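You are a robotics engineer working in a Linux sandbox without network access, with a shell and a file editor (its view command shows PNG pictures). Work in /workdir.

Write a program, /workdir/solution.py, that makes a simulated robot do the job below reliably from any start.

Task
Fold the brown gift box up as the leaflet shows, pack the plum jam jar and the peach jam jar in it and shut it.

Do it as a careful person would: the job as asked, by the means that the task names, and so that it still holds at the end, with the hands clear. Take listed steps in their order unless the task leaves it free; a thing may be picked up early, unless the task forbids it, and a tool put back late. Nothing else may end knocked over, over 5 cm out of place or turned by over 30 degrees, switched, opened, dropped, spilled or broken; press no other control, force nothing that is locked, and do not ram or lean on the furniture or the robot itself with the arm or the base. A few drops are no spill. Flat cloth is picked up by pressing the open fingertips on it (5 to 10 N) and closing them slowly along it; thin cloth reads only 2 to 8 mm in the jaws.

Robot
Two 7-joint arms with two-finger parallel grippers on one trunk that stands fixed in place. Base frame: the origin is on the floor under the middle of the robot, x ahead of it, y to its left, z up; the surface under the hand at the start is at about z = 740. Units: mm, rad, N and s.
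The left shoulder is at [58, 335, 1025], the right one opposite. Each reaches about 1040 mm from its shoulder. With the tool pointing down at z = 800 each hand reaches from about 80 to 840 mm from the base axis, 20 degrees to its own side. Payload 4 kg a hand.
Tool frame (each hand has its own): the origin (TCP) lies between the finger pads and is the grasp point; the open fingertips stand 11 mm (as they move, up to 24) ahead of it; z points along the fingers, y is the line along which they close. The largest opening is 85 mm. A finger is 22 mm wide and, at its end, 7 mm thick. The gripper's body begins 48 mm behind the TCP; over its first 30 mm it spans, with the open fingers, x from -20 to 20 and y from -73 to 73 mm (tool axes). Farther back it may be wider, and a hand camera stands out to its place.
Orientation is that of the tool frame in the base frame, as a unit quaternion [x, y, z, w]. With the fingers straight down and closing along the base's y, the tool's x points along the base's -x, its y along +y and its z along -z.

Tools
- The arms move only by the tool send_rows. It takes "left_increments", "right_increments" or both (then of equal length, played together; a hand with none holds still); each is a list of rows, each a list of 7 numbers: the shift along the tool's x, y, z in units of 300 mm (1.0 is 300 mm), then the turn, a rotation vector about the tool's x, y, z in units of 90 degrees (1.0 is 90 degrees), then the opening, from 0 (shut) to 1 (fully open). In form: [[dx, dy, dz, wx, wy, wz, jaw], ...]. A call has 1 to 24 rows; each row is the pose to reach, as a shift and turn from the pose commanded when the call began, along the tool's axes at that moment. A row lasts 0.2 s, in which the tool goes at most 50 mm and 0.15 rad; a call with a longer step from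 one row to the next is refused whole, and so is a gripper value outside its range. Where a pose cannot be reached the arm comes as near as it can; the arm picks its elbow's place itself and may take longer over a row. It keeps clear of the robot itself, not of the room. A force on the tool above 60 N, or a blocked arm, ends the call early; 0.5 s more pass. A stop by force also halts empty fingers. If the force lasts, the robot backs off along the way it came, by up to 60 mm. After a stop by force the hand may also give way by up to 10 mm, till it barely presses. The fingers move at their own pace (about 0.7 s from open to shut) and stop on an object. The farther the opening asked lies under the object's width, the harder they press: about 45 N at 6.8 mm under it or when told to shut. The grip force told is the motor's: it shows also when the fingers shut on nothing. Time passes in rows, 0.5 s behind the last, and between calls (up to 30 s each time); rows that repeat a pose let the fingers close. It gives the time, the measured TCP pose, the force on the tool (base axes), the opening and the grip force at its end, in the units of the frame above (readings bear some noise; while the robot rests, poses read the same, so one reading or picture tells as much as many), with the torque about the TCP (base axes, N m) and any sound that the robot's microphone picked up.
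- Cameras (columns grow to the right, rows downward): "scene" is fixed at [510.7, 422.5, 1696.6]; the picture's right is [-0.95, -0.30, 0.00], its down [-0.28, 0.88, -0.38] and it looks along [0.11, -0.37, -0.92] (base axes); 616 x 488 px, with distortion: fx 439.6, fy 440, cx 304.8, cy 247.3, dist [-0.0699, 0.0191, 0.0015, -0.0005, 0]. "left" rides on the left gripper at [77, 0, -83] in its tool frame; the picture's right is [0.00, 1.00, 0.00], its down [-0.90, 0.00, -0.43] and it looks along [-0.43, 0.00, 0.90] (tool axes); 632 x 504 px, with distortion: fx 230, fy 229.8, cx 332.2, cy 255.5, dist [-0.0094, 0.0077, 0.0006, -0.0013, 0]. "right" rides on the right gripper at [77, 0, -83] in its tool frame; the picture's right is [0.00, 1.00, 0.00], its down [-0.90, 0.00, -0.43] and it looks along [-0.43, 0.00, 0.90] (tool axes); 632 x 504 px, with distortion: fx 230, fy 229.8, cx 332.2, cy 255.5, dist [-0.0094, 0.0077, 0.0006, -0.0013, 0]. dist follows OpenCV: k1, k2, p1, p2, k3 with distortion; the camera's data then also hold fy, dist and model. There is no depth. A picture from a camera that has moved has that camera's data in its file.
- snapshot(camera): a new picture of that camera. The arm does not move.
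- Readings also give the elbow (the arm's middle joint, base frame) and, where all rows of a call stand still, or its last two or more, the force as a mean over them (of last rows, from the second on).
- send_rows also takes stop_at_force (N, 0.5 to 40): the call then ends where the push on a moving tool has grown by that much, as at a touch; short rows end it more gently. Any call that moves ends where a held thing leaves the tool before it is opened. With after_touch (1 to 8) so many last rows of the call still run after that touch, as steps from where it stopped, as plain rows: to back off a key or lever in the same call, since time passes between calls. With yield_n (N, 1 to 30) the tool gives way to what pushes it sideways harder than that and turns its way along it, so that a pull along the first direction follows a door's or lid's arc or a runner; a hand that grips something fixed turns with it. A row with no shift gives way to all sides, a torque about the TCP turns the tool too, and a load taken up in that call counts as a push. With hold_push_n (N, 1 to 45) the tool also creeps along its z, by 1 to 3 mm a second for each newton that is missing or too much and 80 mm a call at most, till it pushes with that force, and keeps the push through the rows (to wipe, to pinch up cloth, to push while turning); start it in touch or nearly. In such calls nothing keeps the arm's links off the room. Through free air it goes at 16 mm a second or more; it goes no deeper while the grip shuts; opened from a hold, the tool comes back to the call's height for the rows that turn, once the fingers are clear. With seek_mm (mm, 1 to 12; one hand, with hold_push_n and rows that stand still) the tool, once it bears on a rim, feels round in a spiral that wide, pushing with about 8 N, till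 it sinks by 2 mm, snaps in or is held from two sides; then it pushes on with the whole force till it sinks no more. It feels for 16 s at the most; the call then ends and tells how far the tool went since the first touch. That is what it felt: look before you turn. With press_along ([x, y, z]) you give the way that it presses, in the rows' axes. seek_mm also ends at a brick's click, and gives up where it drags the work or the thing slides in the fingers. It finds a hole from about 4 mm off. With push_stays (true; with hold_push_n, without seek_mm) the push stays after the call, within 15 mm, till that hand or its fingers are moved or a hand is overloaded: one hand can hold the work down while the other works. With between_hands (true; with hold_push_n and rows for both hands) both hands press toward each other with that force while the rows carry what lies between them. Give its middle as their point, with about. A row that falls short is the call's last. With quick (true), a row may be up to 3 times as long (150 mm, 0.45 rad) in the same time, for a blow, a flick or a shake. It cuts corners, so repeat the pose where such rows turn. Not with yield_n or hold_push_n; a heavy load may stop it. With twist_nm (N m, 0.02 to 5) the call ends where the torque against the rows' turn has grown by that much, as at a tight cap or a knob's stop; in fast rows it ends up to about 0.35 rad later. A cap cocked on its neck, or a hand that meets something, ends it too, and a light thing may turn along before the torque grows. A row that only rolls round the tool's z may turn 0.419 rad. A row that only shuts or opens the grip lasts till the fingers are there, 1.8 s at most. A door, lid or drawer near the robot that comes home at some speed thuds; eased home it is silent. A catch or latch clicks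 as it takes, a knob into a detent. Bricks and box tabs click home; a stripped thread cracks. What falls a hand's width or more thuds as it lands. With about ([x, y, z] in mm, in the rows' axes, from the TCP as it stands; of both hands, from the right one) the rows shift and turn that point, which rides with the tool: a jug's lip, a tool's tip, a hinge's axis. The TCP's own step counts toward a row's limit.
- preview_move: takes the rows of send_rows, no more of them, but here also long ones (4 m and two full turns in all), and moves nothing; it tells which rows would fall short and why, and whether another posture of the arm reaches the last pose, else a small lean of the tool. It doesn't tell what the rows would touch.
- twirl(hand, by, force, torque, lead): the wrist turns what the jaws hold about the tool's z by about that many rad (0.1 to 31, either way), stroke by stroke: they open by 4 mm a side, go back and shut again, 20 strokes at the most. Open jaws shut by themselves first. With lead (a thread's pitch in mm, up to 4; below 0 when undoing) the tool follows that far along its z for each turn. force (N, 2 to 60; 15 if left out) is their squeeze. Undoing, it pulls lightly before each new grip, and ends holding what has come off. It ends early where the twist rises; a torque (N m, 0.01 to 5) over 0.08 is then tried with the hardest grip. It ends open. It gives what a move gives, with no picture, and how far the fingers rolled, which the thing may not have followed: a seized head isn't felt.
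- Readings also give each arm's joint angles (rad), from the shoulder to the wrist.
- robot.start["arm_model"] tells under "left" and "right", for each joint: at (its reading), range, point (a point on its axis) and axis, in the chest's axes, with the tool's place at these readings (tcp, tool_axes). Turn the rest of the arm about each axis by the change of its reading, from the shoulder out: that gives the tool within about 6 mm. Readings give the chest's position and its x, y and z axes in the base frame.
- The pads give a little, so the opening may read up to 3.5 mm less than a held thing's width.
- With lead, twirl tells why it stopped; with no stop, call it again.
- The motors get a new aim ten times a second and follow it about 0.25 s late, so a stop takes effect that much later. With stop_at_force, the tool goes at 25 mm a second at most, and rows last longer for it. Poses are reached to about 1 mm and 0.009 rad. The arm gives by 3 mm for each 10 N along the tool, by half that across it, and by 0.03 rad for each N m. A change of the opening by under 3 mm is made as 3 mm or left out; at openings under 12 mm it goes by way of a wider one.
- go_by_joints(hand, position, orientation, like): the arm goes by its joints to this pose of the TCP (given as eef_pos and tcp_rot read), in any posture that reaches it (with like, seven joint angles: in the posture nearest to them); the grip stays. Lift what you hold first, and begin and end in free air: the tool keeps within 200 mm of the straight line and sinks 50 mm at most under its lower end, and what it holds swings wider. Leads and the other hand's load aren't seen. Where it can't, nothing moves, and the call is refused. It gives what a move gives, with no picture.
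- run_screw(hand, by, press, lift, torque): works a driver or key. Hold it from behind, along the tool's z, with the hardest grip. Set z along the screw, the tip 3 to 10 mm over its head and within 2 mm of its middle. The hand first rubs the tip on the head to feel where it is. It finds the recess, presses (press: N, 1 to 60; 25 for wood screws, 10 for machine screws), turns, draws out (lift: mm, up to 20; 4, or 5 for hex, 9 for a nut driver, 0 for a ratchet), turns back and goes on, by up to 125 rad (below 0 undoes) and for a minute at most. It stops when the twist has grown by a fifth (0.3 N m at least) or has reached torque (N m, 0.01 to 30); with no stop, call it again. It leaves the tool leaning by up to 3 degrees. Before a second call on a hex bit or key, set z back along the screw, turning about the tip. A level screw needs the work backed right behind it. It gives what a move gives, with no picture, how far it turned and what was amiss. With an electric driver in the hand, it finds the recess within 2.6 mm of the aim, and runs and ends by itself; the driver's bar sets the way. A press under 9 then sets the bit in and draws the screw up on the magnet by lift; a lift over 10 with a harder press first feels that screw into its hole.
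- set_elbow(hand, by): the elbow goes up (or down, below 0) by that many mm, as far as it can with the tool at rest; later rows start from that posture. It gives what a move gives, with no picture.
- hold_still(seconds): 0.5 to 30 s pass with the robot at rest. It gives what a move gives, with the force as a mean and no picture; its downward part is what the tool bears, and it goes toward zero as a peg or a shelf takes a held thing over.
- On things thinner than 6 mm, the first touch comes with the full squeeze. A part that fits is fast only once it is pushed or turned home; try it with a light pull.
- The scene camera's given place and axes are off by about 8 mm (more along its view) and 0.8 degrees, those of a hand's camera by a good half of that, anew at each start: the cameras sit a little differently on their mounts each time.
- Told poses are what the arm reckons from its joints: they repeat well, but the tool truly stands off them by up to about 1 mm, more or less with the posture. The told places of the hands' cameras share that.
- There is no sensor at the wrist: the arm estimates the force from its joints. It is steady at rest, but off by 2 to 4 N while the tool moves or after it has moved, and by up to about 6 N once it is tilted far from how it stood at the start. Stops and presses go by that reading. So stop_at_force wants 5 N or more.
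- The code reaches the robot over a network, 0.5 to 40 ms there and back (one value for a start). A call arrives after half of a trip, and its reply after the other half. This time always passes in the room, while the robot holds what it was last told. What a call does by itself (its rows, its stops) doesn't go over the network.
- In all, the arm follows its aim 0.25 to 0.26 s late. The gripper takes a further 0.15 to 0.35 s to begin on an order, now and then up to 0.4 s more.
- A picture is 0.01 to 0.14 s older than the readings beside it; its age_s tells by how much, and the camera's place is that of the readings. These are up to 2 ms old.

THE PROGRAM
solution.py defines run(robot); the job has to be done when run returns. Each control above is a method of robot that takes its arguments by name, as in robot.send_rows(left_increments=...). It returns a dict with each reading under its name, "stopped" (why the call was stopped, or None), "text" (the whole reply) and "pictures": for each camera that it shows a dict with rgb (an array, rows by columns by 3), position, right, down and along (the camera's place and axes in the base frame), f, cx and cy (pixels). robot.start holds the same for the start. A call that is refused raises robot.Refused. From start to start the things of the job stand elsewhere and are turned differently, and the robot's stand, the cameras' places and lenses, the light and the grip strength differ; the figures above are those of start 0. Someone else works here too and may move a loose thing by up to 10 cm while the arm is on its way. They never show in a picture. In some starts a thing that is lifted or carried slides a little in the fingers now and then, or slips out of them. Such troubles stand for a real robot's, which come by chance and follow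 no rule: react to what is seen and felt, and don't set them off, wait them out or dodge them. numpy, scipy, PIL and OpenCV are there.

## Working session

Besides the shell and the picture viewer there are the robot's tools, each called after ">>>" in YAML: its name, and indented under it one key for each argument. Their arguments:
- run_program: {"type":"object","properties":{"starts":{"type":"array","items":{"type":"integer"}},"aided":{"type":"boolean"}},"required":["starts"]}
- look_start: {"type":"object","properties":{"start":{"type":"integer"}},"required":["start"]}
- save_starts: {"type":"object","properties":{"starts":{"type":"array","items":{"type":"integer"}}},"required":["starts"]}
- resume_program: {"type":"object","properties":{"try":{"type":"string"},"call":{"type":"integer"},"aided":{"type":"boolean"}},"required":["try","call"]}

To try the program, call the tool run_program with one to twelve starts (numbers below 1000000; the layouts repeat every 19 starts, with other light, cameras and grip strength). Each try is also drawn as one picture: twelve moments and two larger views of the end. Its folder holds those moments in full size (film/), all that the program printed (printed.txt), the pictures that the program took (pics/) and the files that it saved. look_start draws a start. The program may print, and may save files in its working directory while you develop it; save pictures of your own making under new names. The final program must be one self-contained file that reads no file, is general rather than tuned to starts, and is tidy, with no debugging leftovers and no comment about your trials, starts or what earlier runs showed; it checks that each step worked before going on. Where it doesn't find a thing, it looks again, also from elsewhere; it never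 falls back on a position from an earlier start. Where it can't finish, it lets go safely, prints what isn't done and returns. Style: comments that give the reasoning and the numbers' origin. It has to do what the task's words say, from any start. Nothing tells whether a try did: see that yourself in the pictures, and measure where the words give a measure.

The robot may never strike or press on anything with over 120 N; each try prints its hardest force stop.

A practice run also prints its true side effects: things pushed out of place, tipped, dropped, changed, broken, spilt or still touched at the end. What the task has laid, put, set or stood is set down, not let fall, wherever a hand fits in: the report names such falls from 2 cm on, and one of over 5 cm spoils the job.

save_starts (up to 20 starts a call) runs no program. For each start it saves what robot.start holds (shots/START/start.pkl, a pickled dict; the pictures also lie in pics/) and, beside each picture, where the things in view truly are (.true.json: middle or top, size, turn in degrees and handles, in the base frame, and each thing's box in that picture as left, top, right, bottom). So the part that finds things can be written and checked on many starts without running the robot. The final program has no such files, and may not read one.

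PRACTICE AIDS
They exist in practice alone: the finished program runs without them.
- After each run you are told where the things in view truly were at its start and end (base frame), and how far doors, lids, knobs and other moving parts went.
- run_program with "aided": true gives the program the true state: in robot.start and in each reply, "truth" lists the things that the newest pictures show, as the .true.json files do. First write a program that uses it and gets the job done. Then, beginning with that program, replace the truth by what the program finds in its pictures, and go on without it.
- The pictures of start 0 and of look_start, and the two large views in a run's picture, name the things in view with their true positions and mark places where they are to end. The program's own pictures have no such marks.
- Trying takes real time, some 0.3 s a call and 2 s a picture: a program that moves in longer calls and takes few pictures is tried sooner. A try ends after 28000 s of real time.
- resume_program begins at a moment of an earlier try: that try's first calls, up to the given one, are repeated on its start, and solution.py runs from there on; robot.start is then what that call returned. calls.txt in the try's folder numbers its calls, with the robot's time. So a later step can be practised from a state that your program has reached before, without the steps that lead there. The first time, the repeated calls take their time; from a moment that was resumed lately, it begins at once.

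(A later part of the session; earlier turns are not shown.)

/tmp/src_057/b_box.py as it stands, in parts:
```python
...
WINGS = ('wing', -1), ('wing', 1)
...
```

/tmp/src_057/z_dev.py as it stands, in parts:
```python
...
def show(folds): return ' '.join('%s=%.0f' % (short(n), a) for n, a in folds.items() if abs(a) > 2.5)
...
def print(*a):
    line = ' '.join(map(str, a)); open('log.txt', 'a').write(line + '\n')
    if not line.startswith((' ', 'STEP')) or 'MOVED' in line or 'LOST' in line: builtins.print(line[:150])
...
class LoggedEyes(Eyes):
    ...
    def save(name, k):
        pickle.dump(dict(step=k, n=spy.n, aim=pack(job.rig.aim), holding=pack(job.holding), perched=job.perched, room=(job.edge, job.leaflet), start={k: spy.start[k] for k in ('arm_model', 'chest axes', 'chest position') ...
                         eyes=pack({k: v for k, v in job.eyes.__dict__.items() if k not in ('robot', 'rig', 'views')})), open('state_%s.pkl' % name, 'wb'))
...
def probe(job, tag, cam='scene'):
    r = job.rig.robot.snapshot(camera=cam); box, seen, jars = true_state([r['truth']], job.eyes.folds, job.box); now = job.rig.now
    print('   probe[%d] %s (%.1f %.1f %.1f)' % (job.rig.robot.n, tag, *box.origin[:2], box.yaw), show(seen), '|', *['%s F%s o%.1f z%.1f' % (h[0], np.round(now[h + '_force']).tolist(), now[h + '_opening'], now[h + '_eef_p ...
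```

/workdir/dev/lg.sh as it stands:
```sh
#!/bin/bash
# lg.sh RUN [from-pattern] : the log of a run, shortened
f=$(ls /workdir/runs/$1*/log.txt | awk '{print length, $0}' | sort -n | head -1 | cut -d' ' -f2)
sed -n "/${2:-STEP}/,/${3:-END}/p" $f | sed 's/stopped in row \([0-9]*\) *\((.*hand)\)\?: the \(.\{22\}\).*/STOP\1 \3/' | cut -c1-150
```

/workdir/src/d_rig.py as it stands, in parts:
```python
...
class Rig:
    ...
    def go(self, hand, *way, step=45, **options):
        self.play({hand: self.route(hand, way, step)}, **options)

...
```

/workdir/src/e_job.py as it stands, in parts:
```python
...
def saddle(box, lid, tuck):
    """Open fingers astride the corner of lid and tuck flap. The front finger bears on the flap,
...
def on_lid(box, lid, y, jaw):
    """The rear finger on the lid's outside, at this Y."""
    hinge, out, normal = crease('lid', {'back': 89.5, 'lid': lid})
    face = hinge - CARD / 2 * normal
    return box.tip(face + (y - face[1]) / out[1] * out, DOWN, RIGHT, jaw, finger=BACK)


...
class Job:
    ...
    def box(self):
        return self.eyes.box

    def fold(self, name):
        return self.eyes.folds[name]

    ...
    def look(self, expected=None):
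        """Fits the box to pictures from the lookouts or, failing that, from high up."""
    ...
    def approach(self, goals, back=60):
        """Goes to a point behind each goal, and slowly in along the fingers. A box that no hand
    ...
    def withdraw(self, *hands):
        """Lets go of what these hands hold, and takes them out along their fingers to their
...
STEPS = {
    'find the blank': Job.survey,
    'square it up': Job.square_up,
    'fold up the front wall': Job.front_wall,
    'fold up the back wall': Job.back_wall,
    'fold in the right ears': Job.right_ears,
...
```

```bash
cd /workdir && sed -n 320,455p src/e_job.py; ls runs/066_start107/pics | grep png | tr '\n' ' ' | head -c 3000; echo; sed -n 236,280p runs/066_start107/calls.txt | cut -c1-150
```

```text
        the front wall stands either well on the table or, where room is short, well off it."""
        x = min(max(470, self.edge + 145), self.leaflet - 300, 500)
        return Frame(x if x >= self.edge + 138 else min(x, self.edge + 98), WORK_Y, -88)

    def square_up(self):
        """Slides the blank to where both hands reach all round it, its front wall to the robot."""
        def placed(slack):
            home = self.home()
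            miss = np.r_[(home.origin - self.box.origin)[:2], home.yaw - self.box.yaw]
            return (np.abs(miss) < slack * vec(7, 15, 4)).all()

        self.attempt('square up the blank', lambda: placed(1), self.drag, HANDS, tries=7,
                     enough=lambda: placed(2))
        self.withdraw(*HANDS)

    def drag(self):
        """Two fingertips grip the card better than the table does. The blank moves more than it
        turns at first, which takes it away from the jars and the leaflet."""
        def hands(state, z):
            spots = {h: Frame(*state).world((shift + SIDE[h] * 125) * RIGHT) for h in HANDS}
            return {h: Frame(*spots[h][:2]).tip((0, 0, z), lean(SIDE[h] * 10, 0), UP)
                    for h in HANDS}

        a, b = [vec(*frame.origin[:2], frame.yaw) for frame in (self.box, self.home())]
        # Both fingers have to press where the table bears the card.
        overhang = self.edge + 30 - (a[0] - 125 * abs(cosd(a[2])))
        shift = np.clip(overhang, 0, 60) * np.sign(cosd(a[2]))
        self.approach(hands(a, 10))
        way = [hands(a + (b - a) * np.minimum(part * vec(2 if b[0] < a[0] else 1, 2, 1), 1), -2)
               for part in np.linspace(0, 1, 17)]
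        self.rig.play({h: self.rig.route(h, [way[0][h]], 5)
                       + self.rig.route(h, [poses[h] for poses in way[1:]], 15, way[0][h])
                       for h in HANDS})
        self.eyes.box = self.home()

    def start_lift(self, lift, holder, hold):
        """Sets one fingertip down beside an edge while the other hand presses on the bottom."""
        self.approach({holder: hold.back(3), lift.hand: lift.beside(3)})
        self.holding[holder] = hold, 0
        push = DOWN + 0.33 * hold.R[:, 2] * (1, 1, 0)
        self.rig.play({holder: [self.rig.loaded(holder, hold, f * push) for f in (21, 35)],
                       lift.hand: [lift.beside(-1), lift.beside(-3)]})

    def front_wall(self):
        def stroke():
            lift = EdgeLift(self.rig, self.box, 'right', 'front', 61.5, 25 * RIGHT, -RIGHT)
            self.start_lift(lift, 'left', self.box.tip((0, 40, 7.6), lean(0, 25), BACK))
            lift.lift(10)
            lift.bend(139, 4, DWELL)

        self.attempt('fold up the front wall', lambda: self.fold('front') > 70, stroke, HANDS,
                     {'front': 80})

    def back_wall(self):
        """The lid hides the back wall's edge, so the wall is swung by its left ear."""
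        ear = 'back ear', -1

        def raise_ear():
            lift = EdgeLift(self.rig, self.box, 'left', ear, 48, 25 * BACK, BACK)
            self.start_lift(lift, 'right', self.box.tip((30, 0, 6.8), lean(20, 0), -RIGHT))
            lift.lift(8)
            lift.bend(118, 2, 0.5)

        def grip(wall, angle):
            folds = {'back': wall, ear: angle}
            hinge, out, _ = crease(ear, folds)
            along = crease('back', folds)[1]
            return pinch(self.box, hinge + 17 * out + 28 * along,
                         -cosd(27) * out - sind(27) * along, cosd(27) * along - sind(27) * out)

        def swing_wall():
            self.attempt('raise a back ear', lambda: self.fold('back') > 45 or self.fold(ear) > 35,
                         raise_ear, HANDS, {ear: 62})
            wall, angle = self.fold('back'), self.fold(ear)
            self.take('left', 'the back ear', lambda: closing(grip(wall, angle), 22), back=45)
            # The ear is turned flat and then outward on the way, to stay clear of the bottom.
            ears = [wall, max(90, wall + 10), 135, 154], [angle, 0, -15, -36]
            self.rig.go('left', *[grip(a, np.interp(a, *ears)) for a in steps(wall, 154, 6)])
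            self.rig.wait(8)
            ears = [90, 135, 154], [0, -15, -36]
            self.rig.go('left', *[grip(a, np.interp(a, *ears)) for a in steps(154, 88, 6)])
            self.holding['left'] = grip(88, 0), 22

        self.attempt('fold up the back wall', lambda: self.fold('back') > 82, swing_wall, HANDS,
                     {'back': 88, ear: 7, ('back ear', 1): -17})

    # ---- the tray

    def sweep(self, hand, way, away, back=60):
        """Runs a fingertip along a stroke, dwells, and comes back behind the flap."""
        self.approach({hand: way[0][1]}, back)
        self.rig.go(hand, *[pose for _, pose in way[1:]], step=12)
        self.rig.wait(DWELL)
        home = [pose for angle, pose in way[::-1] if angle > 80]
        self.rig.go(hand, *home, home[-1].moved(self.box.R @ away))

    def fold_ears(self, hand, top, least):
        """The back ear goes first, since its stroke may brush a folded front ear open again."""
        def stroke():
            way = ear_stroke(self.box, side, wall, self.fold(ear), top)
            self.sweep(hand, way, 15 * side * RIGHT)

        side = SIDE[hand]
        for wall in ('back', 'front'):
            ear = wall + ' ear', side
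            self.attempt(f'fold in the {hand} {wall} ear', lambda: self.fold(ear) > least, stroke,
                         [hand], {**self.as_before(wall, ('front ear', side)), ear: 0.57 * top},
                         enough=lambda: self.fold(ear) > least - 14)

    def right_ears(self):
        """With these two ears pinched together, one hand holds both long walls upright. They are
        held at 88 degrees: from 91 on, a side's inner wall no longer passes between them."""
        def front_wall(angle=88):
            hinge, out, _ = crease('front', {'front': angle})
            return pinch(self.box, hinge + 40 * out - 42 * RIGHT,
                         sind(30) * RIGHT - cosd(30) * out, RIGHT)

        def take_front_wall():
            at_rest = front_wall(self.fold('front'))
            return closing(at_rest, 26) + [at_rest, at_rest, front_wall()]

        def ears(y, z, jaw):
            """Open fingers stand a little farther out, where the ears' ends rest."""
            at = 90 + jaw / 7, y, z
            return self.box.tip(at, lean(0, -20), FRONT, max(jaw, CARD)).opened(jaw)

        def back_ear(wall, jaw):
            return ears(28, 32, jaw).about(self.box.world(54 * BACK), self.box.R @ RIGHT, wall - 90)

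        def stand_back_wall():
            """The ear's stroke has pushed the wall out; let go from 93 degrees, it rests at 88."""
            self.take('right', 'the back ear',
                      lambda: [back_ear(self.fold('back'), jaw) for jaw in (44, 28, 14, 0)])
            self.rig.go('right', *[back_ear(a, 0) for a in steps(self.fold('back'), 97, 3)])
            self.rig.wait(2)
            self.holding['right'] = back_ear(90, 0), 30
000_left.png 000_right.png 000_scene.png 010_left.png 011_right.png 016_left.png 017_right.png 022_left.png 023_right.png 031_left.png 032_right.png 034_left.png 035_right.png 041_left.png 042_right.png 044_left.png 045_right.png 057_left.png 058_right.png 060_left.png 061_right.png 072_left.png 073_right.png 075_right.png 086_left.png 087_right.png 089_right.png 095_right.png 104_right.png 113_right.png 123_right.png 130_left.png 138_left.png 146_left.png 160_left.png 168_right.png 176_right.png 184_right.png 196_right.png 199_left.png 200_right.png 206_right.png 209_right.png 214_left.png 219_left.png 220_right.png 223_right.png 225_right.png 230_left.png 236_left.png 237_right.png 241_left.png 245_left.png 253_left.png 261_left.png 263_left.png 264_right.png 268_right.png 272_right.png 280_right.png 283_left.png 284_right.png 287_right.png 296_left.png 297_right.png 299_right.png 308_left.png 309_right.png 311_right.png 320_left.png 321_right.png 322_left.png 323_right.png 325_right.png 334_left.png 335_right.png 337_right.png 345_left.png 346_right.png 348_right.png 357_left.png 358_right.png 359_left.png 360_right.png 362_right.png 371_left.png 372_right.png 374_right.png 382_left.png 383_right.png 386_right.png 394_left.png 395_right.png 396_left.png 397_right.png 399_right.png 408_left.png 409_right.png 411_right.png 419_left.png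 420_right.png 422_right.png 431_left.png 432_right.png 433_left.png 434_right.png 436_right.png 444_left.png 445_right.png 448_right.png 456_left.png 457_right.png 459_right.png 467_left.png 468_right.png 469_left.png 471_right.png 
236 594.3 s send_rows
237 597.7 s send_rows
238 597.7 s snapshot
239 604.8 s send_rows
240 605.7 s send_rows
241 605.7 s snapshot
242 605.7 s snapshot
243 611.2 s go_by_joints
244 613.9 s send_rows
245 613.9 s snapshot
246 616.9 s send_rows
247 622.2 s send_rows
248 627.5 s send_rows
249 628.4 s send_rows
250 631.0 s hold_still
251 632.7 s send_rows
252 636.4 s send_rows
253 636.4 s snapshot
254 636.4 s snapshot
255 643.0 s send_rows
256 643.0 s snapshot
257 646.0 s send_rows
258 651.3 s send_rows
259 655.2 s send_rows
260 656.1 s send_rows
261 658.6 s hold_still
262 660.3 s send_rows
263 664.0 s send_rows
264 664.1 s snapshot
265 664.1 s snapshot
266 671.1 s send_rows
267 671.1 s snapshot
268 674.1 s send_rows
269 679.5 s send_rows
270 683.4 s send_rows
271 684.3 s send_rows
272 686.8 s hold_still
273 688.7 s send_rows
274 692.4 s send_rows
275 692.4 s snapshot
276 692.4 s snapshot
277 696.9 s snapshot
278 697.0 s snapshot
279 704.9 s send_rows
280 704.9 s snapshot
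```

View /workdir/runs/066_start107/film.png

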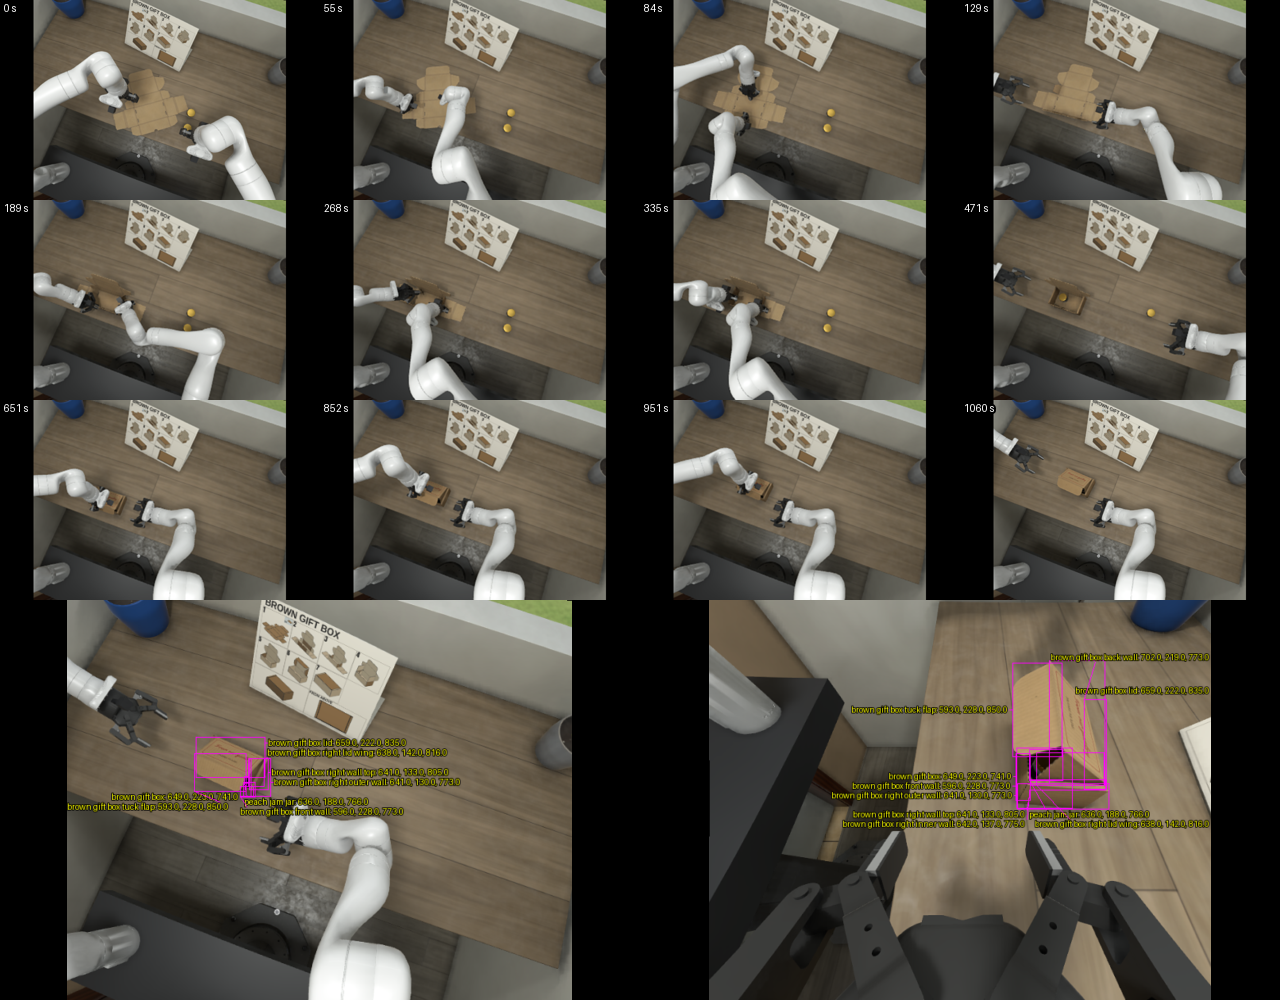

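```bash
cd /workdir && cat dev/tr.py; python3 dev/tr.py 066_start107 243 266 l; echo; bash dev/lg.sh 066_start105 | tail -8; cat src/z_dev.py
```

```text
import sys,pickle,numpy as np,glob
from scipy.spatial.transform import Rotation as Ro
np.set_printoptions(suppress=True,linewidth=200,precision=1)
d=sorted(glob.glob('/workdir/runs/%s*'%sys.argv[1]))[0]; a,b=int(sys.argv[2]),int(sys.argv[3]); hs=sys.argv[4] if len(sys.argv)>4 else 'lr'
for n,name,t,r in pickle.load(open(d+'/trace.pkl','rb')):
    if a<=n<=b:
        for h in ('left','right'):
            if h[0] in hs:
                R=Ro.from_quat(r[h+'_tcp_rot']).as_matrix()
                print(n,name[:4],t,h[0],np.array(r[h+'_eef_pos']),'z',np.round(R[:,2],2).tolist(),'F',np.round(r[h+'_force']).tolist(),'o',r[h+'_opening'],'q',np.round(r[h+'_joint angles'],2).tolist())
243 go_b 611.2 l [504.9 434.7 902.1] z [0.0, -0.76, -0.64] F [-1.0, -4.0, -1.0] o 85.1 q [-1.2, 1.32, -1.38, 1.38, 0.4, 1.39, 1.59]
244 send 613.9 l [ 571.6  231.4 1006.3] z [0.0, 0.0, -1.0] F [-1.0, 0.0, 1.0] o 44.0 q [-0.33, 0.76, -1.1, 1.24, 0.67, 1.5, 0.89]
246 send 616.9 l [571.3 231.2 945.8] z [0.0, 0.0, -1.0] F [-1.0, -1.0, 1.0] o 44.0 q [-0.34, 0.83, -1.08, 1.36, 0.72, 1.37, 0.84]
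247 send 622.2 l [516.3 230.6 871.8] z [0.01, 0.0, -1.0] F [0.0, -1.0, 7.0] o 46.0 q [-0.39, 0.82, -1.05, 1.68, 0.8, 1.11, 0.67]
248 send 627.5 l [482.9 230.8 820.2] z [0.01, 0.0, -1.0] F [1.0, -1.0, 8.0] o 86.0 q [-0.38, 0.84, -0.98, 1.85, 0.88, 0.94, 0.55]
249 send 628.4 l [484.1 231.1 816.9] z [0.02, -0.0, -1.0] F [2.0, -1.0, 15.0] o 86.5 q [-0.38, 0.85, -0.98, 1.86, 0.9, 0.93, 0.54]
250 hold 631.0 l [484.  231.1 816.7] z [0.02, -0.0, -1.0] F [2.0, -1.0, 15.0] o 86.5 q [-0.38, 0.85, -0.98, 1.86, 0.9, 0.93, 0.53]
251 send 632.7 l [482.  231.2 836.8] z [-0.0, 0.0, -1.0] F [-1.0, 0.0, 1.0] o 85.1 q [-0.39, 0.82, -1.01, 1.83, 0.84, 0.99, 0.58]
252 send 636.4 l [503.1 434.2 901.5] z [0.0, -0.77, -0.64] F [-1.0, -2.0, -2.0] o 85.1 q [-1.21, 1.32, -1.38, 1.38, 0.4, 1.38, 1.59]
255 send 643.0 l [481.1 231.  945.2] z [0.0, 0.0, -1.0] F [-1.0, 0.0, 1.0] o 44.4 q [-0.48, 0.68, -1.17, 1.68, 0.66, 1.23, 0.72]
257 send 646.0 l [480.8 230.6 885.1] z [-0.0, -0.0, -1.0] F [-1.0, -1.0, 2.0] o 44.4 q [-0.43, 0.75, -1.08, 1.78, 0.74, 1.09, 0.66]
258 send 651.3 l [496.8 231.  853.5] z [0.0, -0.01, -1.0] F [2.0, -2.0, 1.0] o 44.9 q [-0.4, 0.82, -1.03, 1.77, 0.81, 1.04, 0.64]
259 send 655.2 l [475.2 231.  820.2] z [0.01, 0.0, -1.0] F [0.0, 0.0, 10.0] o 85.6 q [-0.38, 0.83, -0.97, 1.88, 0.88, 0.92, 0.55]
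260 send 656.1 l [477.  231.1 817.4] z [0.02, -0.0, -1.0] F [2.0, -0.0, 16.0] o 86.5 q [-0.37, 0.83, -0.96, 1.88, 0.89, 0.9, 0.54]
261 hold 658.6 l [476.8 231.1 817.2] z [0.02, -0.0, -1.0] F [2.0, -1.0, 16.0] o 86.5 q [-0.37, 0.83, -0.96, 1.89, 0.89, 0.9, 0.53]
262 send 660.3 l [473.7 231.4 837.3] z [-0.0, 0.0, -1.0] F [-2.0, -1.0, -0.0] o 85.1 q [-0.4, 0.82, -1.02, 1.85, 0.84, 0.98, 0.58]
263 send 664.0 l [496.7 434.1 902. ] z [0.0, -0.77, -0.64] F [-0.0, -2.0, -1.0] o 85.1 q [-1.23, 1.31, -1.38, 1.4, 0.39, 1.38, 1.59]
266 send 671.1 l [490.2 231.2 941.3] z [0.0, 0.01, -1.0] F [-0.0, -1.0, -0.0] o 44.4 q [-0.45, 0.7, -1.15, 1.66, 0.68, 1.24, 0.74]

  look[225] (492 226 -87)  sh96 TUC=86 lW=86 rW=-0
  look[231] (494 226 -88)  sh94
  look[238] (494 226 -88)  sh91 rW=90
  look[242] (492 226 -87)  sh94 TUC=85 lW=87 rW=90
STEP 10 shut [242] t=610
  look[253] (490 226 -87)  sh88 LID=92 TUC=88 lW=88 rW=87
The jars are packed and the box is shut.
END 640.7 clicks 4 [253]

# ======== development aids
import pickle, json, time, os
from scipy.optimize import least_squares
np.set_printoptions(suppress=True, linewidth=220, precision=1)
NAMES = {'front wall': 'front', 'back wall': 'back', 'lid': 'lid', 'tuck flap': 'tuck'}
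for _h, _s in SIDE.items():
    NAMES.update({_h + ' front ear': ('front ear', _s), _h + ' back ear': ('back ear', _s), _h + ' lid wing': ('wing', _s),
                  _h + ' outer wall': ('outer', _s), _h + ' wall top': ('top', _s), _h + ' inner wall': ('inner', _s)})
def short(n): return n.upper()[:3] if isinstance(n, str) else 'lr'[n[1] > 0] + ''.join(w[0] for w in n[0].split()).upper()
def show(folds): return ' '.join('%s=%.0f' % (short(n), a) for n, a in folds.items() if abs(a) > 2.5)
def true_state(truths, folds, box=None):
    T = {t['name'].replace('brown gift box', '').strip(): t for L in truths for t in L}
    seen = {NAMES[k]: t['now'] for k, t in T.items() if k in NAMES}
    hidden = set()
    for n in seen:
        while PANELS[n][0] != 'base':
            n = PANELS[n][0]
            if n not in seen: hidden.add(n)
    hidden = sorted(hidden, key=str); folds = {**folds, **seen}
    def res(v):
        B = Frame(*v[:3]); f = {**folds, **dict(zip(hidden, v[3:]))}; r = []
        for k, t in T.items():
            if k in NAMES:
                p, out, nrm = crease(NAMES[k], f); ax = B.R @ np.cross(out, nrm); p = B.world(p)
                R, sh = placement(NAMES[k], f); o = vec(PANELS[NAMES[k]][3]); mid = B.world(R @ vec(*(o.min(0) + o.max(0)) / 2, 1.5) + sh)
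                r += [np.cross(vec(t['pivot']) - p, ax), 40 * np.cross(ax, t['axis']), 0.05 * (mid - t['centre'])]
        if '' in T: r += [(B.origin - T['']['centre'])[:2], [(v[2] - T['']['yaw']) * .7]]
        return np.concatenate(r + [1e-3 * (v[3:] - [folds.get(n, 0) for n in hidden])])
    if '' in T or (box and len(seen) > 2):
        v0 = [*T['']['centre'][:2], T['']['yaw']] if '' in T else [*box.origin[:2], box.yaw]
        fit = min((least_squares(res, v0 + [g if g else folds.get(n, 0) for n in hidden]) for g in (0, 45, 90)), key=lambda f: round(f.cost, 2))
        box = Frame(*fit.x[:3]); seen.update(zip(hidden, fit.x[3:]))
    jars = {k: vec(t['centre']) for k, t in T.items() if 'jar' in k and 'goal' not in k}
    return box, seen, jars
import builtins
def print(*a):
    line = ' '.join(map(str, a)); open('log.txt', 'a').write(line + '\n')
    if not line.startswith((' ', 'STEP')) or 'MOVED' in line or 'LOST' in line: builtins.print(line[:150])
class Spy:
    """counts calls, keeps every picture with the readings"""
    def __init__(s, robot): s.robot = robot; s.start = robot.start; s.Refused = robot.Refused; s.n = 0; s.last = robot.start; s.shots = []
    def __getattr__(s, name):
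        f = getattr(s.robot, name)
        def call(**kw):
            r = f(**kw); s.n += 1
            if name == 'snapshot':
                s.shots.append({k: v for k, v in {**s.last, **r}.items() if k != 'text'}); return r
            s.last = r
            for l in r['text'].splitlines():
                if not l.startswith(('stops so far', 't:', 'left_', 'right_', 'chest', 'left joints', 'right joints', 'truth')): print('   NOTE[%d]' % s.n, l[:130])
            TRACE.append((s.n, name, r['t'], {k: r[k] for k in r if k.startswith(('left_', 'right_'))}))
            return r
        return call
TRACE = []
class LoggedEyes(Eyes):
    """the real eyes; keeps the pictures and, in aided runs, prints the error"""
    def keep(s, tag, prior, extra=None, t0=0):
        shots = s.robot.shots; n = s.robot.n; msg = ''; T = {}
        if 'truth' in shots[0]:
            box, seen, jars = true_state([r['truth'] for r in shots[::-1]], s.folds, s.box)
            T = dict(box=(*box.origin[:2], box.yaw), seen=seen, jars=jars)
            msg = 'err(%.1f %.1f %.1f)' % (*box.local(s.box.origin)[:2], s.box.yaw - box.yaw)
        else: seen = {}
        exp = extra if isinstance(extra, dict) else {}
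        pickle.dump(dict(shots=shots, tag=tag, prior=prior, extra=extra, fit=((*s.box.origin[:2], s.box.yaw), dict(s.folds)), mounts={h: m.copy() for h, m in s.mounts.items()}, locked=set(s.locked), **T), open('look_%03d.pkl' % n, 'wb'))
        share = share_seen(s.views, s.box, s.folds)
        if tag == 'still' and share > .7: return
        print('  %s[%d] (%.0f %.0f %.0f) %s sh%.0f' % (tag, n, *s.box.origin[:2], s.box.yaw, msg, 100 * share),
              *['%s=%.0f%s' % (short(k), a, '/%.0f' % seen[k] if k in seen else '') for k, a in s.folds.items() if k in exp or k in seen and abs(a - seen[k]) > 6 and k not in s.locked and k[0] not in ('top',)])
    def state(s): return (*s.box.origin[:2], s.box.yaw), dict(s.folds)
    def shoot(s, hands): s.robot.shots = []; return super().shoot(hands)
    def find_blank(s, views): p = s.state(); r = super().find_blank(views); s.keep('survey', p); return r
    def calibrate(s, views): p = s.state(); r = super().calibrate(views); s.keep('calibrate', p); return r
    def look(s, hands, expected, held): p = s.state(); r = super().look(hands, expected, held); s.keep('look' if r else 'LOST', p, expected); return r
    def moved(s, hands): p = s.state(); r = super().moved(hands); s.keep('MOVED' if r else 'still', p); return r
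    def lids(s):
        r = super().lids()
        if s.robot.shots and getattr(s, 'told', None) != s.robot.n:
            s.told = s.robot.n; J = true_state([x['truth'] for x in s.robot.shots], s.folds, s.box)[2] if 'truth' in s.robot.shots[0] else {}
            print('  lids[%d]' % s.robot.n, *[np.round(l[:2]).astype(int) for l in r], '/', *[np.round(c).astype(int) for c in J.values()])
        return r
Eyes = LoggedEyes

plain_run = run
def run(robot):
    spy = Spy(robot); first = 0
    if RESUME:
        import base64
        state = pickle.loads(base64.b64decode(RESUME)); spy.start = {**state['start'], **robot.start}
    job = Job(spy)
    def pack(o):
        if isinstance(o, Pose): return ('Pose', o.p, o.R, o.jaw)
        if isinstance(o, Frame): return ('Frame', *o.origin[:2], o.yaw)
        if isinstance(o, dict): return {k: pack(v) for k, v in o.items()}
        if isinstance(o, (list, tuple)): return type(o)(pack(v) for v in o)
        return o
    def unpack(o):
        if isinstance(o, tuple) and o and isinstance(o[0], str) and o[0] in ('Pose', 'Frame'): return {'Pose': Pose, 'Frame': Frame}[o[0]](*o[1:])
        if isinstance(o, dict): return {k: unpack(v) for k, v in o.items()}
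        if isinstance(o, (list, tuple)): return type(o)(unpack(v) for v in o)
        return o
    if RESUME:
        first = state['step']; spy.n = state['n']; job.rig.aim = unpack(state['aim']); job.holding = unpack(state['holding']); job.perched = state['perched']; job.edge, job.leaflet = state['room']; job.eyes.__dict__.update(unpack(state['eyes']))
        if state.get('fresh'): job.rig.aim.update({h: job.rig.pose(h) for h in job.perched})
    def save(name, k):
        pickle.dump(dict(step=k, n=spy.n, aim=pack(job.rig.aim), holding=pack(job.holding), perched=job.perched, room=(job.edge, job.leaflet), start={k: spy.start[k] for k in ('arm_model', 'chest axes', 'chest position')},
                         eyes=pack({k: v for k, v in job.eyes.__dict__.items() if k not in ('robot', 'rig', 'views')})), open('state_%s.pkl' % name, 'wb'))
    plain = job.look
    def look(*a): plain(*a); save('c%d' % spy.n, k)
    job.look = look
    k = first
    def wrap(n, step):
        def f(job):
            nonlocal k; k = n
            print('STEP', k, step.__name__, '[%d] t=%.0f' % (spy.n, spy.last['t']), *([job.edge, job.leaflet] if k == 1 else []))
            save(k, k); step(job)
        return f
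    steps = {name: wrap(n, step) for n, (name, step) in list(enumerate(STEPS.items()))[first:LAST]}
    STEPS.clear(); STEPS.update(steps); globals()['Job'] = lambda robot: job
    try:
        plain_run(spy)
        print('END', spy.last['t'], 'clicks', job.rig.clicks, '[%d]' % spy.n)
    finally:
        pickle.dump(TRACE, open('trace.pkl', 'wb'))


def probe(job, tag, cam='scene'):
    r = job.rig.robot.snapshot(camera=cam); box, seen, jars = true_state([r['truth']], job.eyes.folds, job.box); now = job.rig.now
    print('   probe[%d] %s (%.1f %.1f %.1f)' % (job.rig.robot.n, tag, *box.origin[:2], box.yaw), show(seen), '|', *['%s F%s o%.1f z%.1f' % (h[0], np.round(now[h + '_force']).tolist(), now[h + '_opening'], now[h + '_eef_pos'][2] - 740) for h in HANDS])
```

```bash
cd /workdir && python3 -c "
from PIL import Image
d='runs/066_start107/pics/'
fs=['283_left.png','284_right.png','287_right.png','296_left.png','297_right.png','309_right.png']
ims=[Image.open(d+f).convert('RGB').crop((200,0,632,380)) for f in fs]
W=Image.new('RGB',(432*3,380*2))
for i,im in enumerate(ims): W.paste(im,((i%3)*432,(i//3)*380))
W.save('view/a.png')
"
```

```text
(no output)
```

View /workdir/view/a.png

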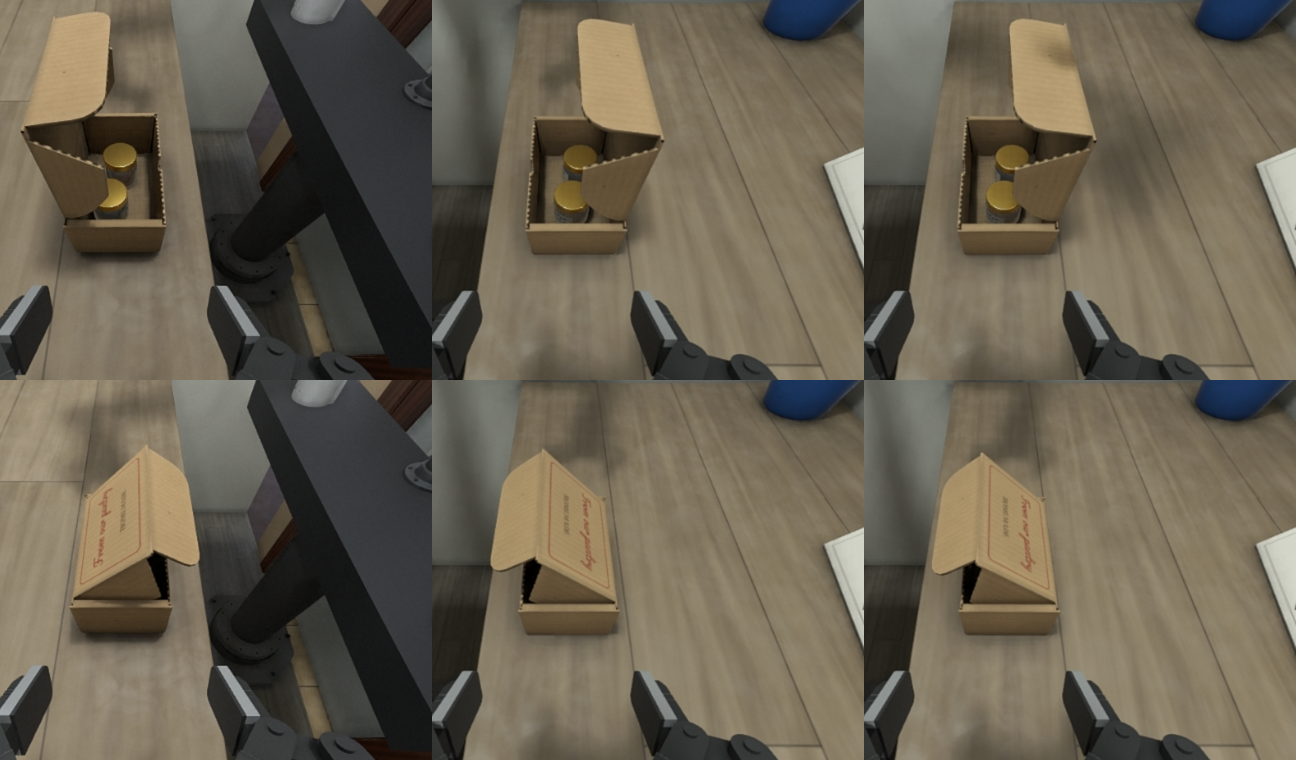

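```bash
cd /workdir && cat dev/b.py; cat > /tmp/x.py <<'EOF'
def shut_probe(self):
    now, way = max(self.fold('lid'), 0), []
    L = ((0, min(66, self.fold('tuck') - 10)), (0, 80), (3, 88), (8, 96), (15, 104),
                    (22, 112), (30, 118), (38, 118), (46, 118), (52, 118), (58, 118), (62, 116),
                    (65, 114))
    way = [saddle(self.box, max(lid, now), tuck) for lid, tuck in L]
    M = ((66, 1, 51), (68, 1, 58), (70, 1, 65), (73, 1, 72), (76, 1, 79), (80, 1, 85),
                (85, 0, 85), (90, 0, 85))
    way += [on_lid(self.box, lid, y, jaw) for lid, y, jaw in M]
    print(' box', self.box.origin, self.box.yaw, show(self.eyes.folds))
    self.approach({'left': way[0]})
    for tag, pose in zip((L + M)[1:], way[1:]):
        self.rig.go('left', pose, pose, step=8)
        probe(self, str(tag), 'right')
    self.withdraw('left')
    self.look({'lid': 91, **dict.fromkeys(('tuck', *WINGS), 88)})
STEPS['shut the lid'] = shut_probe
EOF
python3 dev/b.py -r 066_start107 10 -x /tmp/x.py
```

```text
#!/usr/bin/env python3
# b.py [-s (stub eyes)] [-r run step] [-l last] [-f final] [-x extra]
import argparse,glob,base64,pickle,os
ap=argparse.ArgumentParser(); ap.add_argument('-s',action='store_true'); ap.add_argument('-f',action='store_true'); ap.add_argument('-r',nargs=2); ap.add_argument('-k'); ap.add_argument('-l',type=int,default=99); ap.add_argument('-x'); ap.add_argument('-o',default='/workdir/solution.py')
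a=ap.parse_args(); res=None
if a.r:
    f=sorted(glob.glob('/workdir/runs/%s*/state_%s.pkl'%tuple(a.r)),key=len)[0]; raw=open(f,'rb').read()
    if a.k:
        st=pickle.loads(raw); L=pickle.load(open(os.path.dirname(f)+'/look_%03d.pkl'%int(a.k),'rb')); st['n']=int(a.k); st['eyes']['box']=('Frame',*L['box']); st['eyes']['folds']=L['folds']; st['fresh']=True; raw=pickle.dumps(st)
    res=base64.b64encode(raw).decode(); print(f,'call',pickle.loads(raw)['n'])
src=''.join(open(f).read() for f in sorted(glob.glob('/workdir/src/[a-e]_*.py')))
if not a.f: src+='\nSTUB=%r; LAST=%d; RESUME=%r\n'%(a.s,a.l,res)+open('/workdir/src/z_dev.py').read()+(open(a.x).read() if a.x else '')
open(a.o,'w').write(src)
/workdir/runs/066_start107/state_10.pkl call 383
```

```bash
cd /workdir && echo "STEPS[\"fold in the lid's wings\"] = lambda job: None" >> /tmp/x.py && python3 dev/b.py -r 066_start107 c242 -x /tmp/x.py
```

```text
/workdir/runs/066_start107/state_c242.pkl call 242
```

>>> resume_program:
  try: "066_start107"
  call: 242
  aided: true

```text
start 107: the program ran to its end; ended at 643 s after 47 calls; force stops 0; side effects: none; picture: runs/067_start107/film.png
truly, at the start (base frame, mm): brown gift box middle [551.0, -33.0, 741.0], turned -54.0 degrees; plum jam jar middle [529.0, -266.0, 763.0], turned -124.0 degrees; brown gift box inside top [555.0, -31.0, 743.0], turned -54.0 degrees; peach jam jar middle [621.0, -261.0, 763.0], turned -94.0 degrees; brown gift box left back ear middle [554.0, 108.0, 741.0], turned to 0.0 degrees (shut 90.0, open 0.0); brown gift box left outer wall middle [479.0, 68.0, 741.0], turned to -0.0 degrees (shut 90.0, open 0.0); brown gift box left wall top middle [458.0, 97.0, 741.0], turned to 0.0 degrees (shut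 90.0, open 0.0); brown gift box left inner wall middle [439.0, 125.0, 741.0], turned to 0.0 degrees (shut 90.0, open 0.0); brown gift box back wall middle [621.0, 16.0, 741.0], turned to -0.0 degrees (shut 90.0, open 0.0); brown gift box left lid wing middle [628.0, 151.0, 741.0], turned to 0.0 degrees (shut 90.0, open 0.0); brown gift box left front ear middle [417.0, 10.0, 741.0], turned to -0.0 degrees (shut 90.0, open 0.0); brown gift box lid middle [689.0, 65.0, 741.0], turned to -0.0 degrees (shut 90.0, open 0.0); brown gift box right front ear middle [549.0, -175.0, 741.0], turned to -0.0 degrees (shut 90.0, open 0.0); brown gift box front wall middle [482.0, -83.0, 741.0], turned to 0.0 degrees (shut 90.0, open 0.0); brown gift box tuck flap middle [755.0, 112.0, 741.0], turned to -0.0 degrees (shut 90.0, open 0.0); brown gift box right back ear middle [686.0, -77.0, 741.0], turned to 0.0 degrees (shut 90.0, open 0.0)
truly, at the end (base frame, mm): brown gift box middle [504.0, 230.0, 741.0], turned -90.0 degrees; peach jam jar middle [503.0, 198.0, 766.0], turned -49.0 degrees; brown gift box right lid wing middle [504.0, 148.0, 826.0], turned to 88.8 degrees (shut 90.0, open 0.0); brown gift box left lid wing middle [503.0, 313.0, 826.0], turned to 88.0 degrees (shut 90.0, open 0.0); brown gift box right wall top middle [505.0, 140.0, 805.0], turned to 80.2 degrees (shut 90.0, open 0.0); brown gift box left wall top middle [504.0, 320.0, 805.0], turned to 82.8 degrees (shut 90.0, open 0.0); brown gift box right outer wall middle [505.0, 137.0, 773.0], turned to 89.6 degrees (shut 90.0, open 0.0); brown gift box left outer wall middle [504.0, 324.0, 773.0], turned to 89.6 degrees (shut 90.0, open 0.0); brown gift box right inner wall middle [505.0, 144.0,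 775.0], turned to 99.0 degrees (shut 90.0, open 0.0); brown gift box left inner wall middle [504.0, 316.0, 774.0], turned to 96.5 degrees (shut 90.0, open 0.0); brown gift box tuck flap middle [461.0, 230.0, 865.0], turned to 77.9 degrees (shut 90.0, open 0.0); brown gift box lid middle [521.0, 230.0, 842.0], turned to 42.8 degrees (shut 90.0, open 0.0); brown gift box back wall middle [558.0, 230.0, 773.0], turned to 91.2 degrees (shut 90.0, open 0.0); brown gift box front wall middle [450.0, 230.0, 773.0], turned to 89.9 degrees (shut 90.0, open 0.0)
truly, parts that move: brown gift box left back ear turns from 90 (shut) to 0 (open) degrees: 0 at the start, -35.8 to 150.4 on the way, 89.5 at the end; brown gift box left outer wall turns from 90 (shut) to 0 (open) degrees: -0 at the start, -0 to 90.4 on the way, 89.6 at the end; brown gift box left wall top turns from 90 (shut) to 0 (open) degrees: 0 at the start, -0.2 to 99.1 on the way, 82.8 at the end; brown gift box left inner wall turns from 90 (shut) to 0 (open) degrees: 0 at the start, 0 to 109.3 on the way, 96.5 at the end; brown gift box back wall turns from 90 (shut) to 0 (open) degrees: -0 at the start, -0 to 148.5 on the way, 91.2 at the end; brown gift box left lid wing turns from 90 (shut) to 0 (open) degrees: 0 at the start, 0 to 148.4 on the way, 88 at the end; brown gift box left front ear turns from 90 (shut) to 0 (open) degrees: -0 at the start, -3.4 to 146.6 on the way, 89.5 at the end; brown gift box lid turns from 90 (shut) to 0 (open) degrees: -0 at the start, -1.5 to 79.6 on the way, 42.8 at the end
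The jars are packed and the box is shut.
END 642.6 clicks 0 [289]
```

```bash
cd /workdir && cat runs/067_start107/log.txt | sed -e 's/[lr][FB]E=[0-9]* //g; s/[lr][OTI]=[0-9]* //g' | cut -c1-170
```

```text
STEP 9 <lambda> [242] t=606
STEP 10 shut_probe [242] t=606
 box [524.3 231.3 740. ] -89.77347300647125 FRO=90 BAC=91 TUC=86 lW=83 rW=89 rI=98
   probe[248] (0, 80) (523.3 230.4 -89.7) TUC=84 rW=89 lW=81 BAC=90 FRO=89 | l F[-0.0, -1.0, 2.0] o44.0 z198.6 r F[2.0, -2.0, 1.0] o85.1 z162.0
   probe[250] (3, 88) (523.2 230.3 -89.7) TUC=90 rW=89 lW=81 BAC=90 FRO=89 | l F[-1.0, -2.0, 2.0] o44.0 z191.7 r F[2.0, -2.0, 1.0] o85.1 z162.0
   probe[252] (8, 96) (523.3 230.3 -89.8) TUC=98 LID=5 rW=89 lW=81 BAC=90 FRO=90 | l F[0.0, -0.0, 2.0] o44.0 z183.6 r F[2.0, -2.0, 1.0] o85.1 z162.0
   probe[254] (15, 104) (523.1 230.6 -89.7) TUC=107 LID=7 rW=89 lW=81 BAC=91 FRO=90 | l F[1.0, -2.0, 2.0] o44.4 z172.4 r F[2.0, -2.0, 1.0] o85.1 z162.0
   probe[256] (22, 112) (523.3 230.6 -89.8) TUC=113 LID=12 rW=89 lW=81 BAC=91 FRO=90 | l F[2.0, -1.0, 4.0] o44.9 z161.5 r F[2.0, -2.0, 1.0] o85.1 z162.0
   probe[258] (30, 118) (523.0 230.4 -89.8) TUC=117 LID=19 rW=89 lW=81 BAC=91 FRO=90 | l F[1.0, -1.0, 5.0] o45.1 z151.2 r F[2.0, -2.0, 1.0] o85.1 z162.0
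   probe[260] (38, 118) (514.9 230.3 -89.6) TUC=125 LID=22 rW=89 lW=82 BAC=91 FRO=90 | l F[1.0, -1.0, 6.0] o45.1 z141.7 r F[2.0, -2.0, 1.0] o85.1 z162.0
   probe[262] (46, 118) (508.1 230.6 -89.6) TUC=132 LID=22 rW=89 lW=82 BAC=91 FRO=90 | l F[4.0, -0.0, 9.0] o46.0 z132.5 r F[2.0, -2.0, 1.0] o85.1 z162.0
   probe[264] (52, 118) (508.0 230.4 -89.4) TUC=133 LID=29 rW=89 lW=86 BAC=91 FRO=90 | l F[3.0, -0.0, 8.0] o46.0 z126.5 r F[2.0, -2.0, 1.0] o85.1 z162.0
   probe[266] (58, 118) (508.2 230.2 -89.6) TUC=133 LID=36 lW=87 rW=89 BAC=91 FRO=90 | l F[2.0, -0.0, 7.0] o46.0 z121.6 r F[2.0, -2.0, 1.0] o85.1 z162.1
   probe[268] (62, 116) (508.0 230.2 -89.5) TUC=133 LID=41 lW=88 rW=89 BAC=91 FRO=90 | l F[3.0, -0.0, 9.0] o46.0 z118.9 r F[2.0, -2.0, 1.0] o85.1 z162.1
   probe[270] (65, 114) (508.1 230.2 -89.4) TUC=133 LID=45 lW=88 rW=89 FRO=90 BAC=91 | l F[3.0, -1.0, 8.0] o46.0 z116.7 r F[2.0, -2.0, 1.0] o85.1 z162.1
   probe[272] (66, 1, 51) (506.1 230.1 -89.5) LID=49 TUC=125 lW=88 rW=89 FRO=90 BAC=91 | l F[-1.0, -2.0, 6.0] o51.9 z113.0 r F[2.0, -2.0, 1.0] o85.1 z162.1
   probe[274] (68, 1, 58) (506.1 230.1 -89.5) LID=53 TUC=116 FRO=90 lW=88 rW=89 BAC=91 | l F[-2.0, -0.0, 6.0] o58.7 z108.9 r F[2.0, -2.0, 1.0] o85.1 z162.1
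   probe[276] (70, 1, 65) (506.2 230.1 -89.5) LID=55 TUC=108 FRO=90 lW=88 rW=89 BAC=91 | l F[2.0, -1.0, 4.0] o65.1 z104.6 r F[2.0, -2.0, 1.0] o85.1 z162.0
   probe[278] (73, 1, 72) (506.0 229.9 -89.6) LID=56 TUC=98 FRO=90 lW=88 rW=89 BAC=91 | l F[2.0, -1.0, 6.0] o73.7 z100.5 r F[2.0, -2.0, 1.0] o85.1 z162.0
   probe[280] (76, 1, 79) (505.2 230.1 -89.6) LID=65 TUC=95 FRO=90 lW=88 rW=89 BAC=91 | l F[1.0, -2.0, 8.0] o71.5 z95.5 r F[2.0, -2.0, 1.0] o85.1 z162.0
   probe[282] (80, 1, 85) (504.8 230.1 -89.6) LID=66 TUC=84 FRO=90 lW=88 rW=89 BAC=91 | l F[1.0, -0.0, 6.0] o85.6 z88.7 r F[2.0, -2.0, 1.0] o85.1 z162.1
   probe[284] (85, 0, 85) (504.8 230.1 -89.6) LID=74 TUC=84 FRO=90 lW=89 rW=89 BAC=91 | l F[0.0, -1.0, 6.0] o85.6 z83.7 r F[2.0, -2.0, 1.0] o85.1 z162.0
   probe[286] (90, 0, 85) (504.9 230.2 -89.6) LID=80 TUC=78 FRO=90 lW=89 BAC=91 rW=89 | l F[1.0, 0.0, 8.0] o86.0 z80.2 r F[2.0, -2.0, 1.0] o85.1 z162.1
  look[289] (506 231 -90) err(-1.3 1.3 -0.2) sh93 LID=43/43 TUC=78/78 lW=86/88 rW=87/89
The jars are packed and the box is shut.
END 642.6 clicks 0 [289]
```

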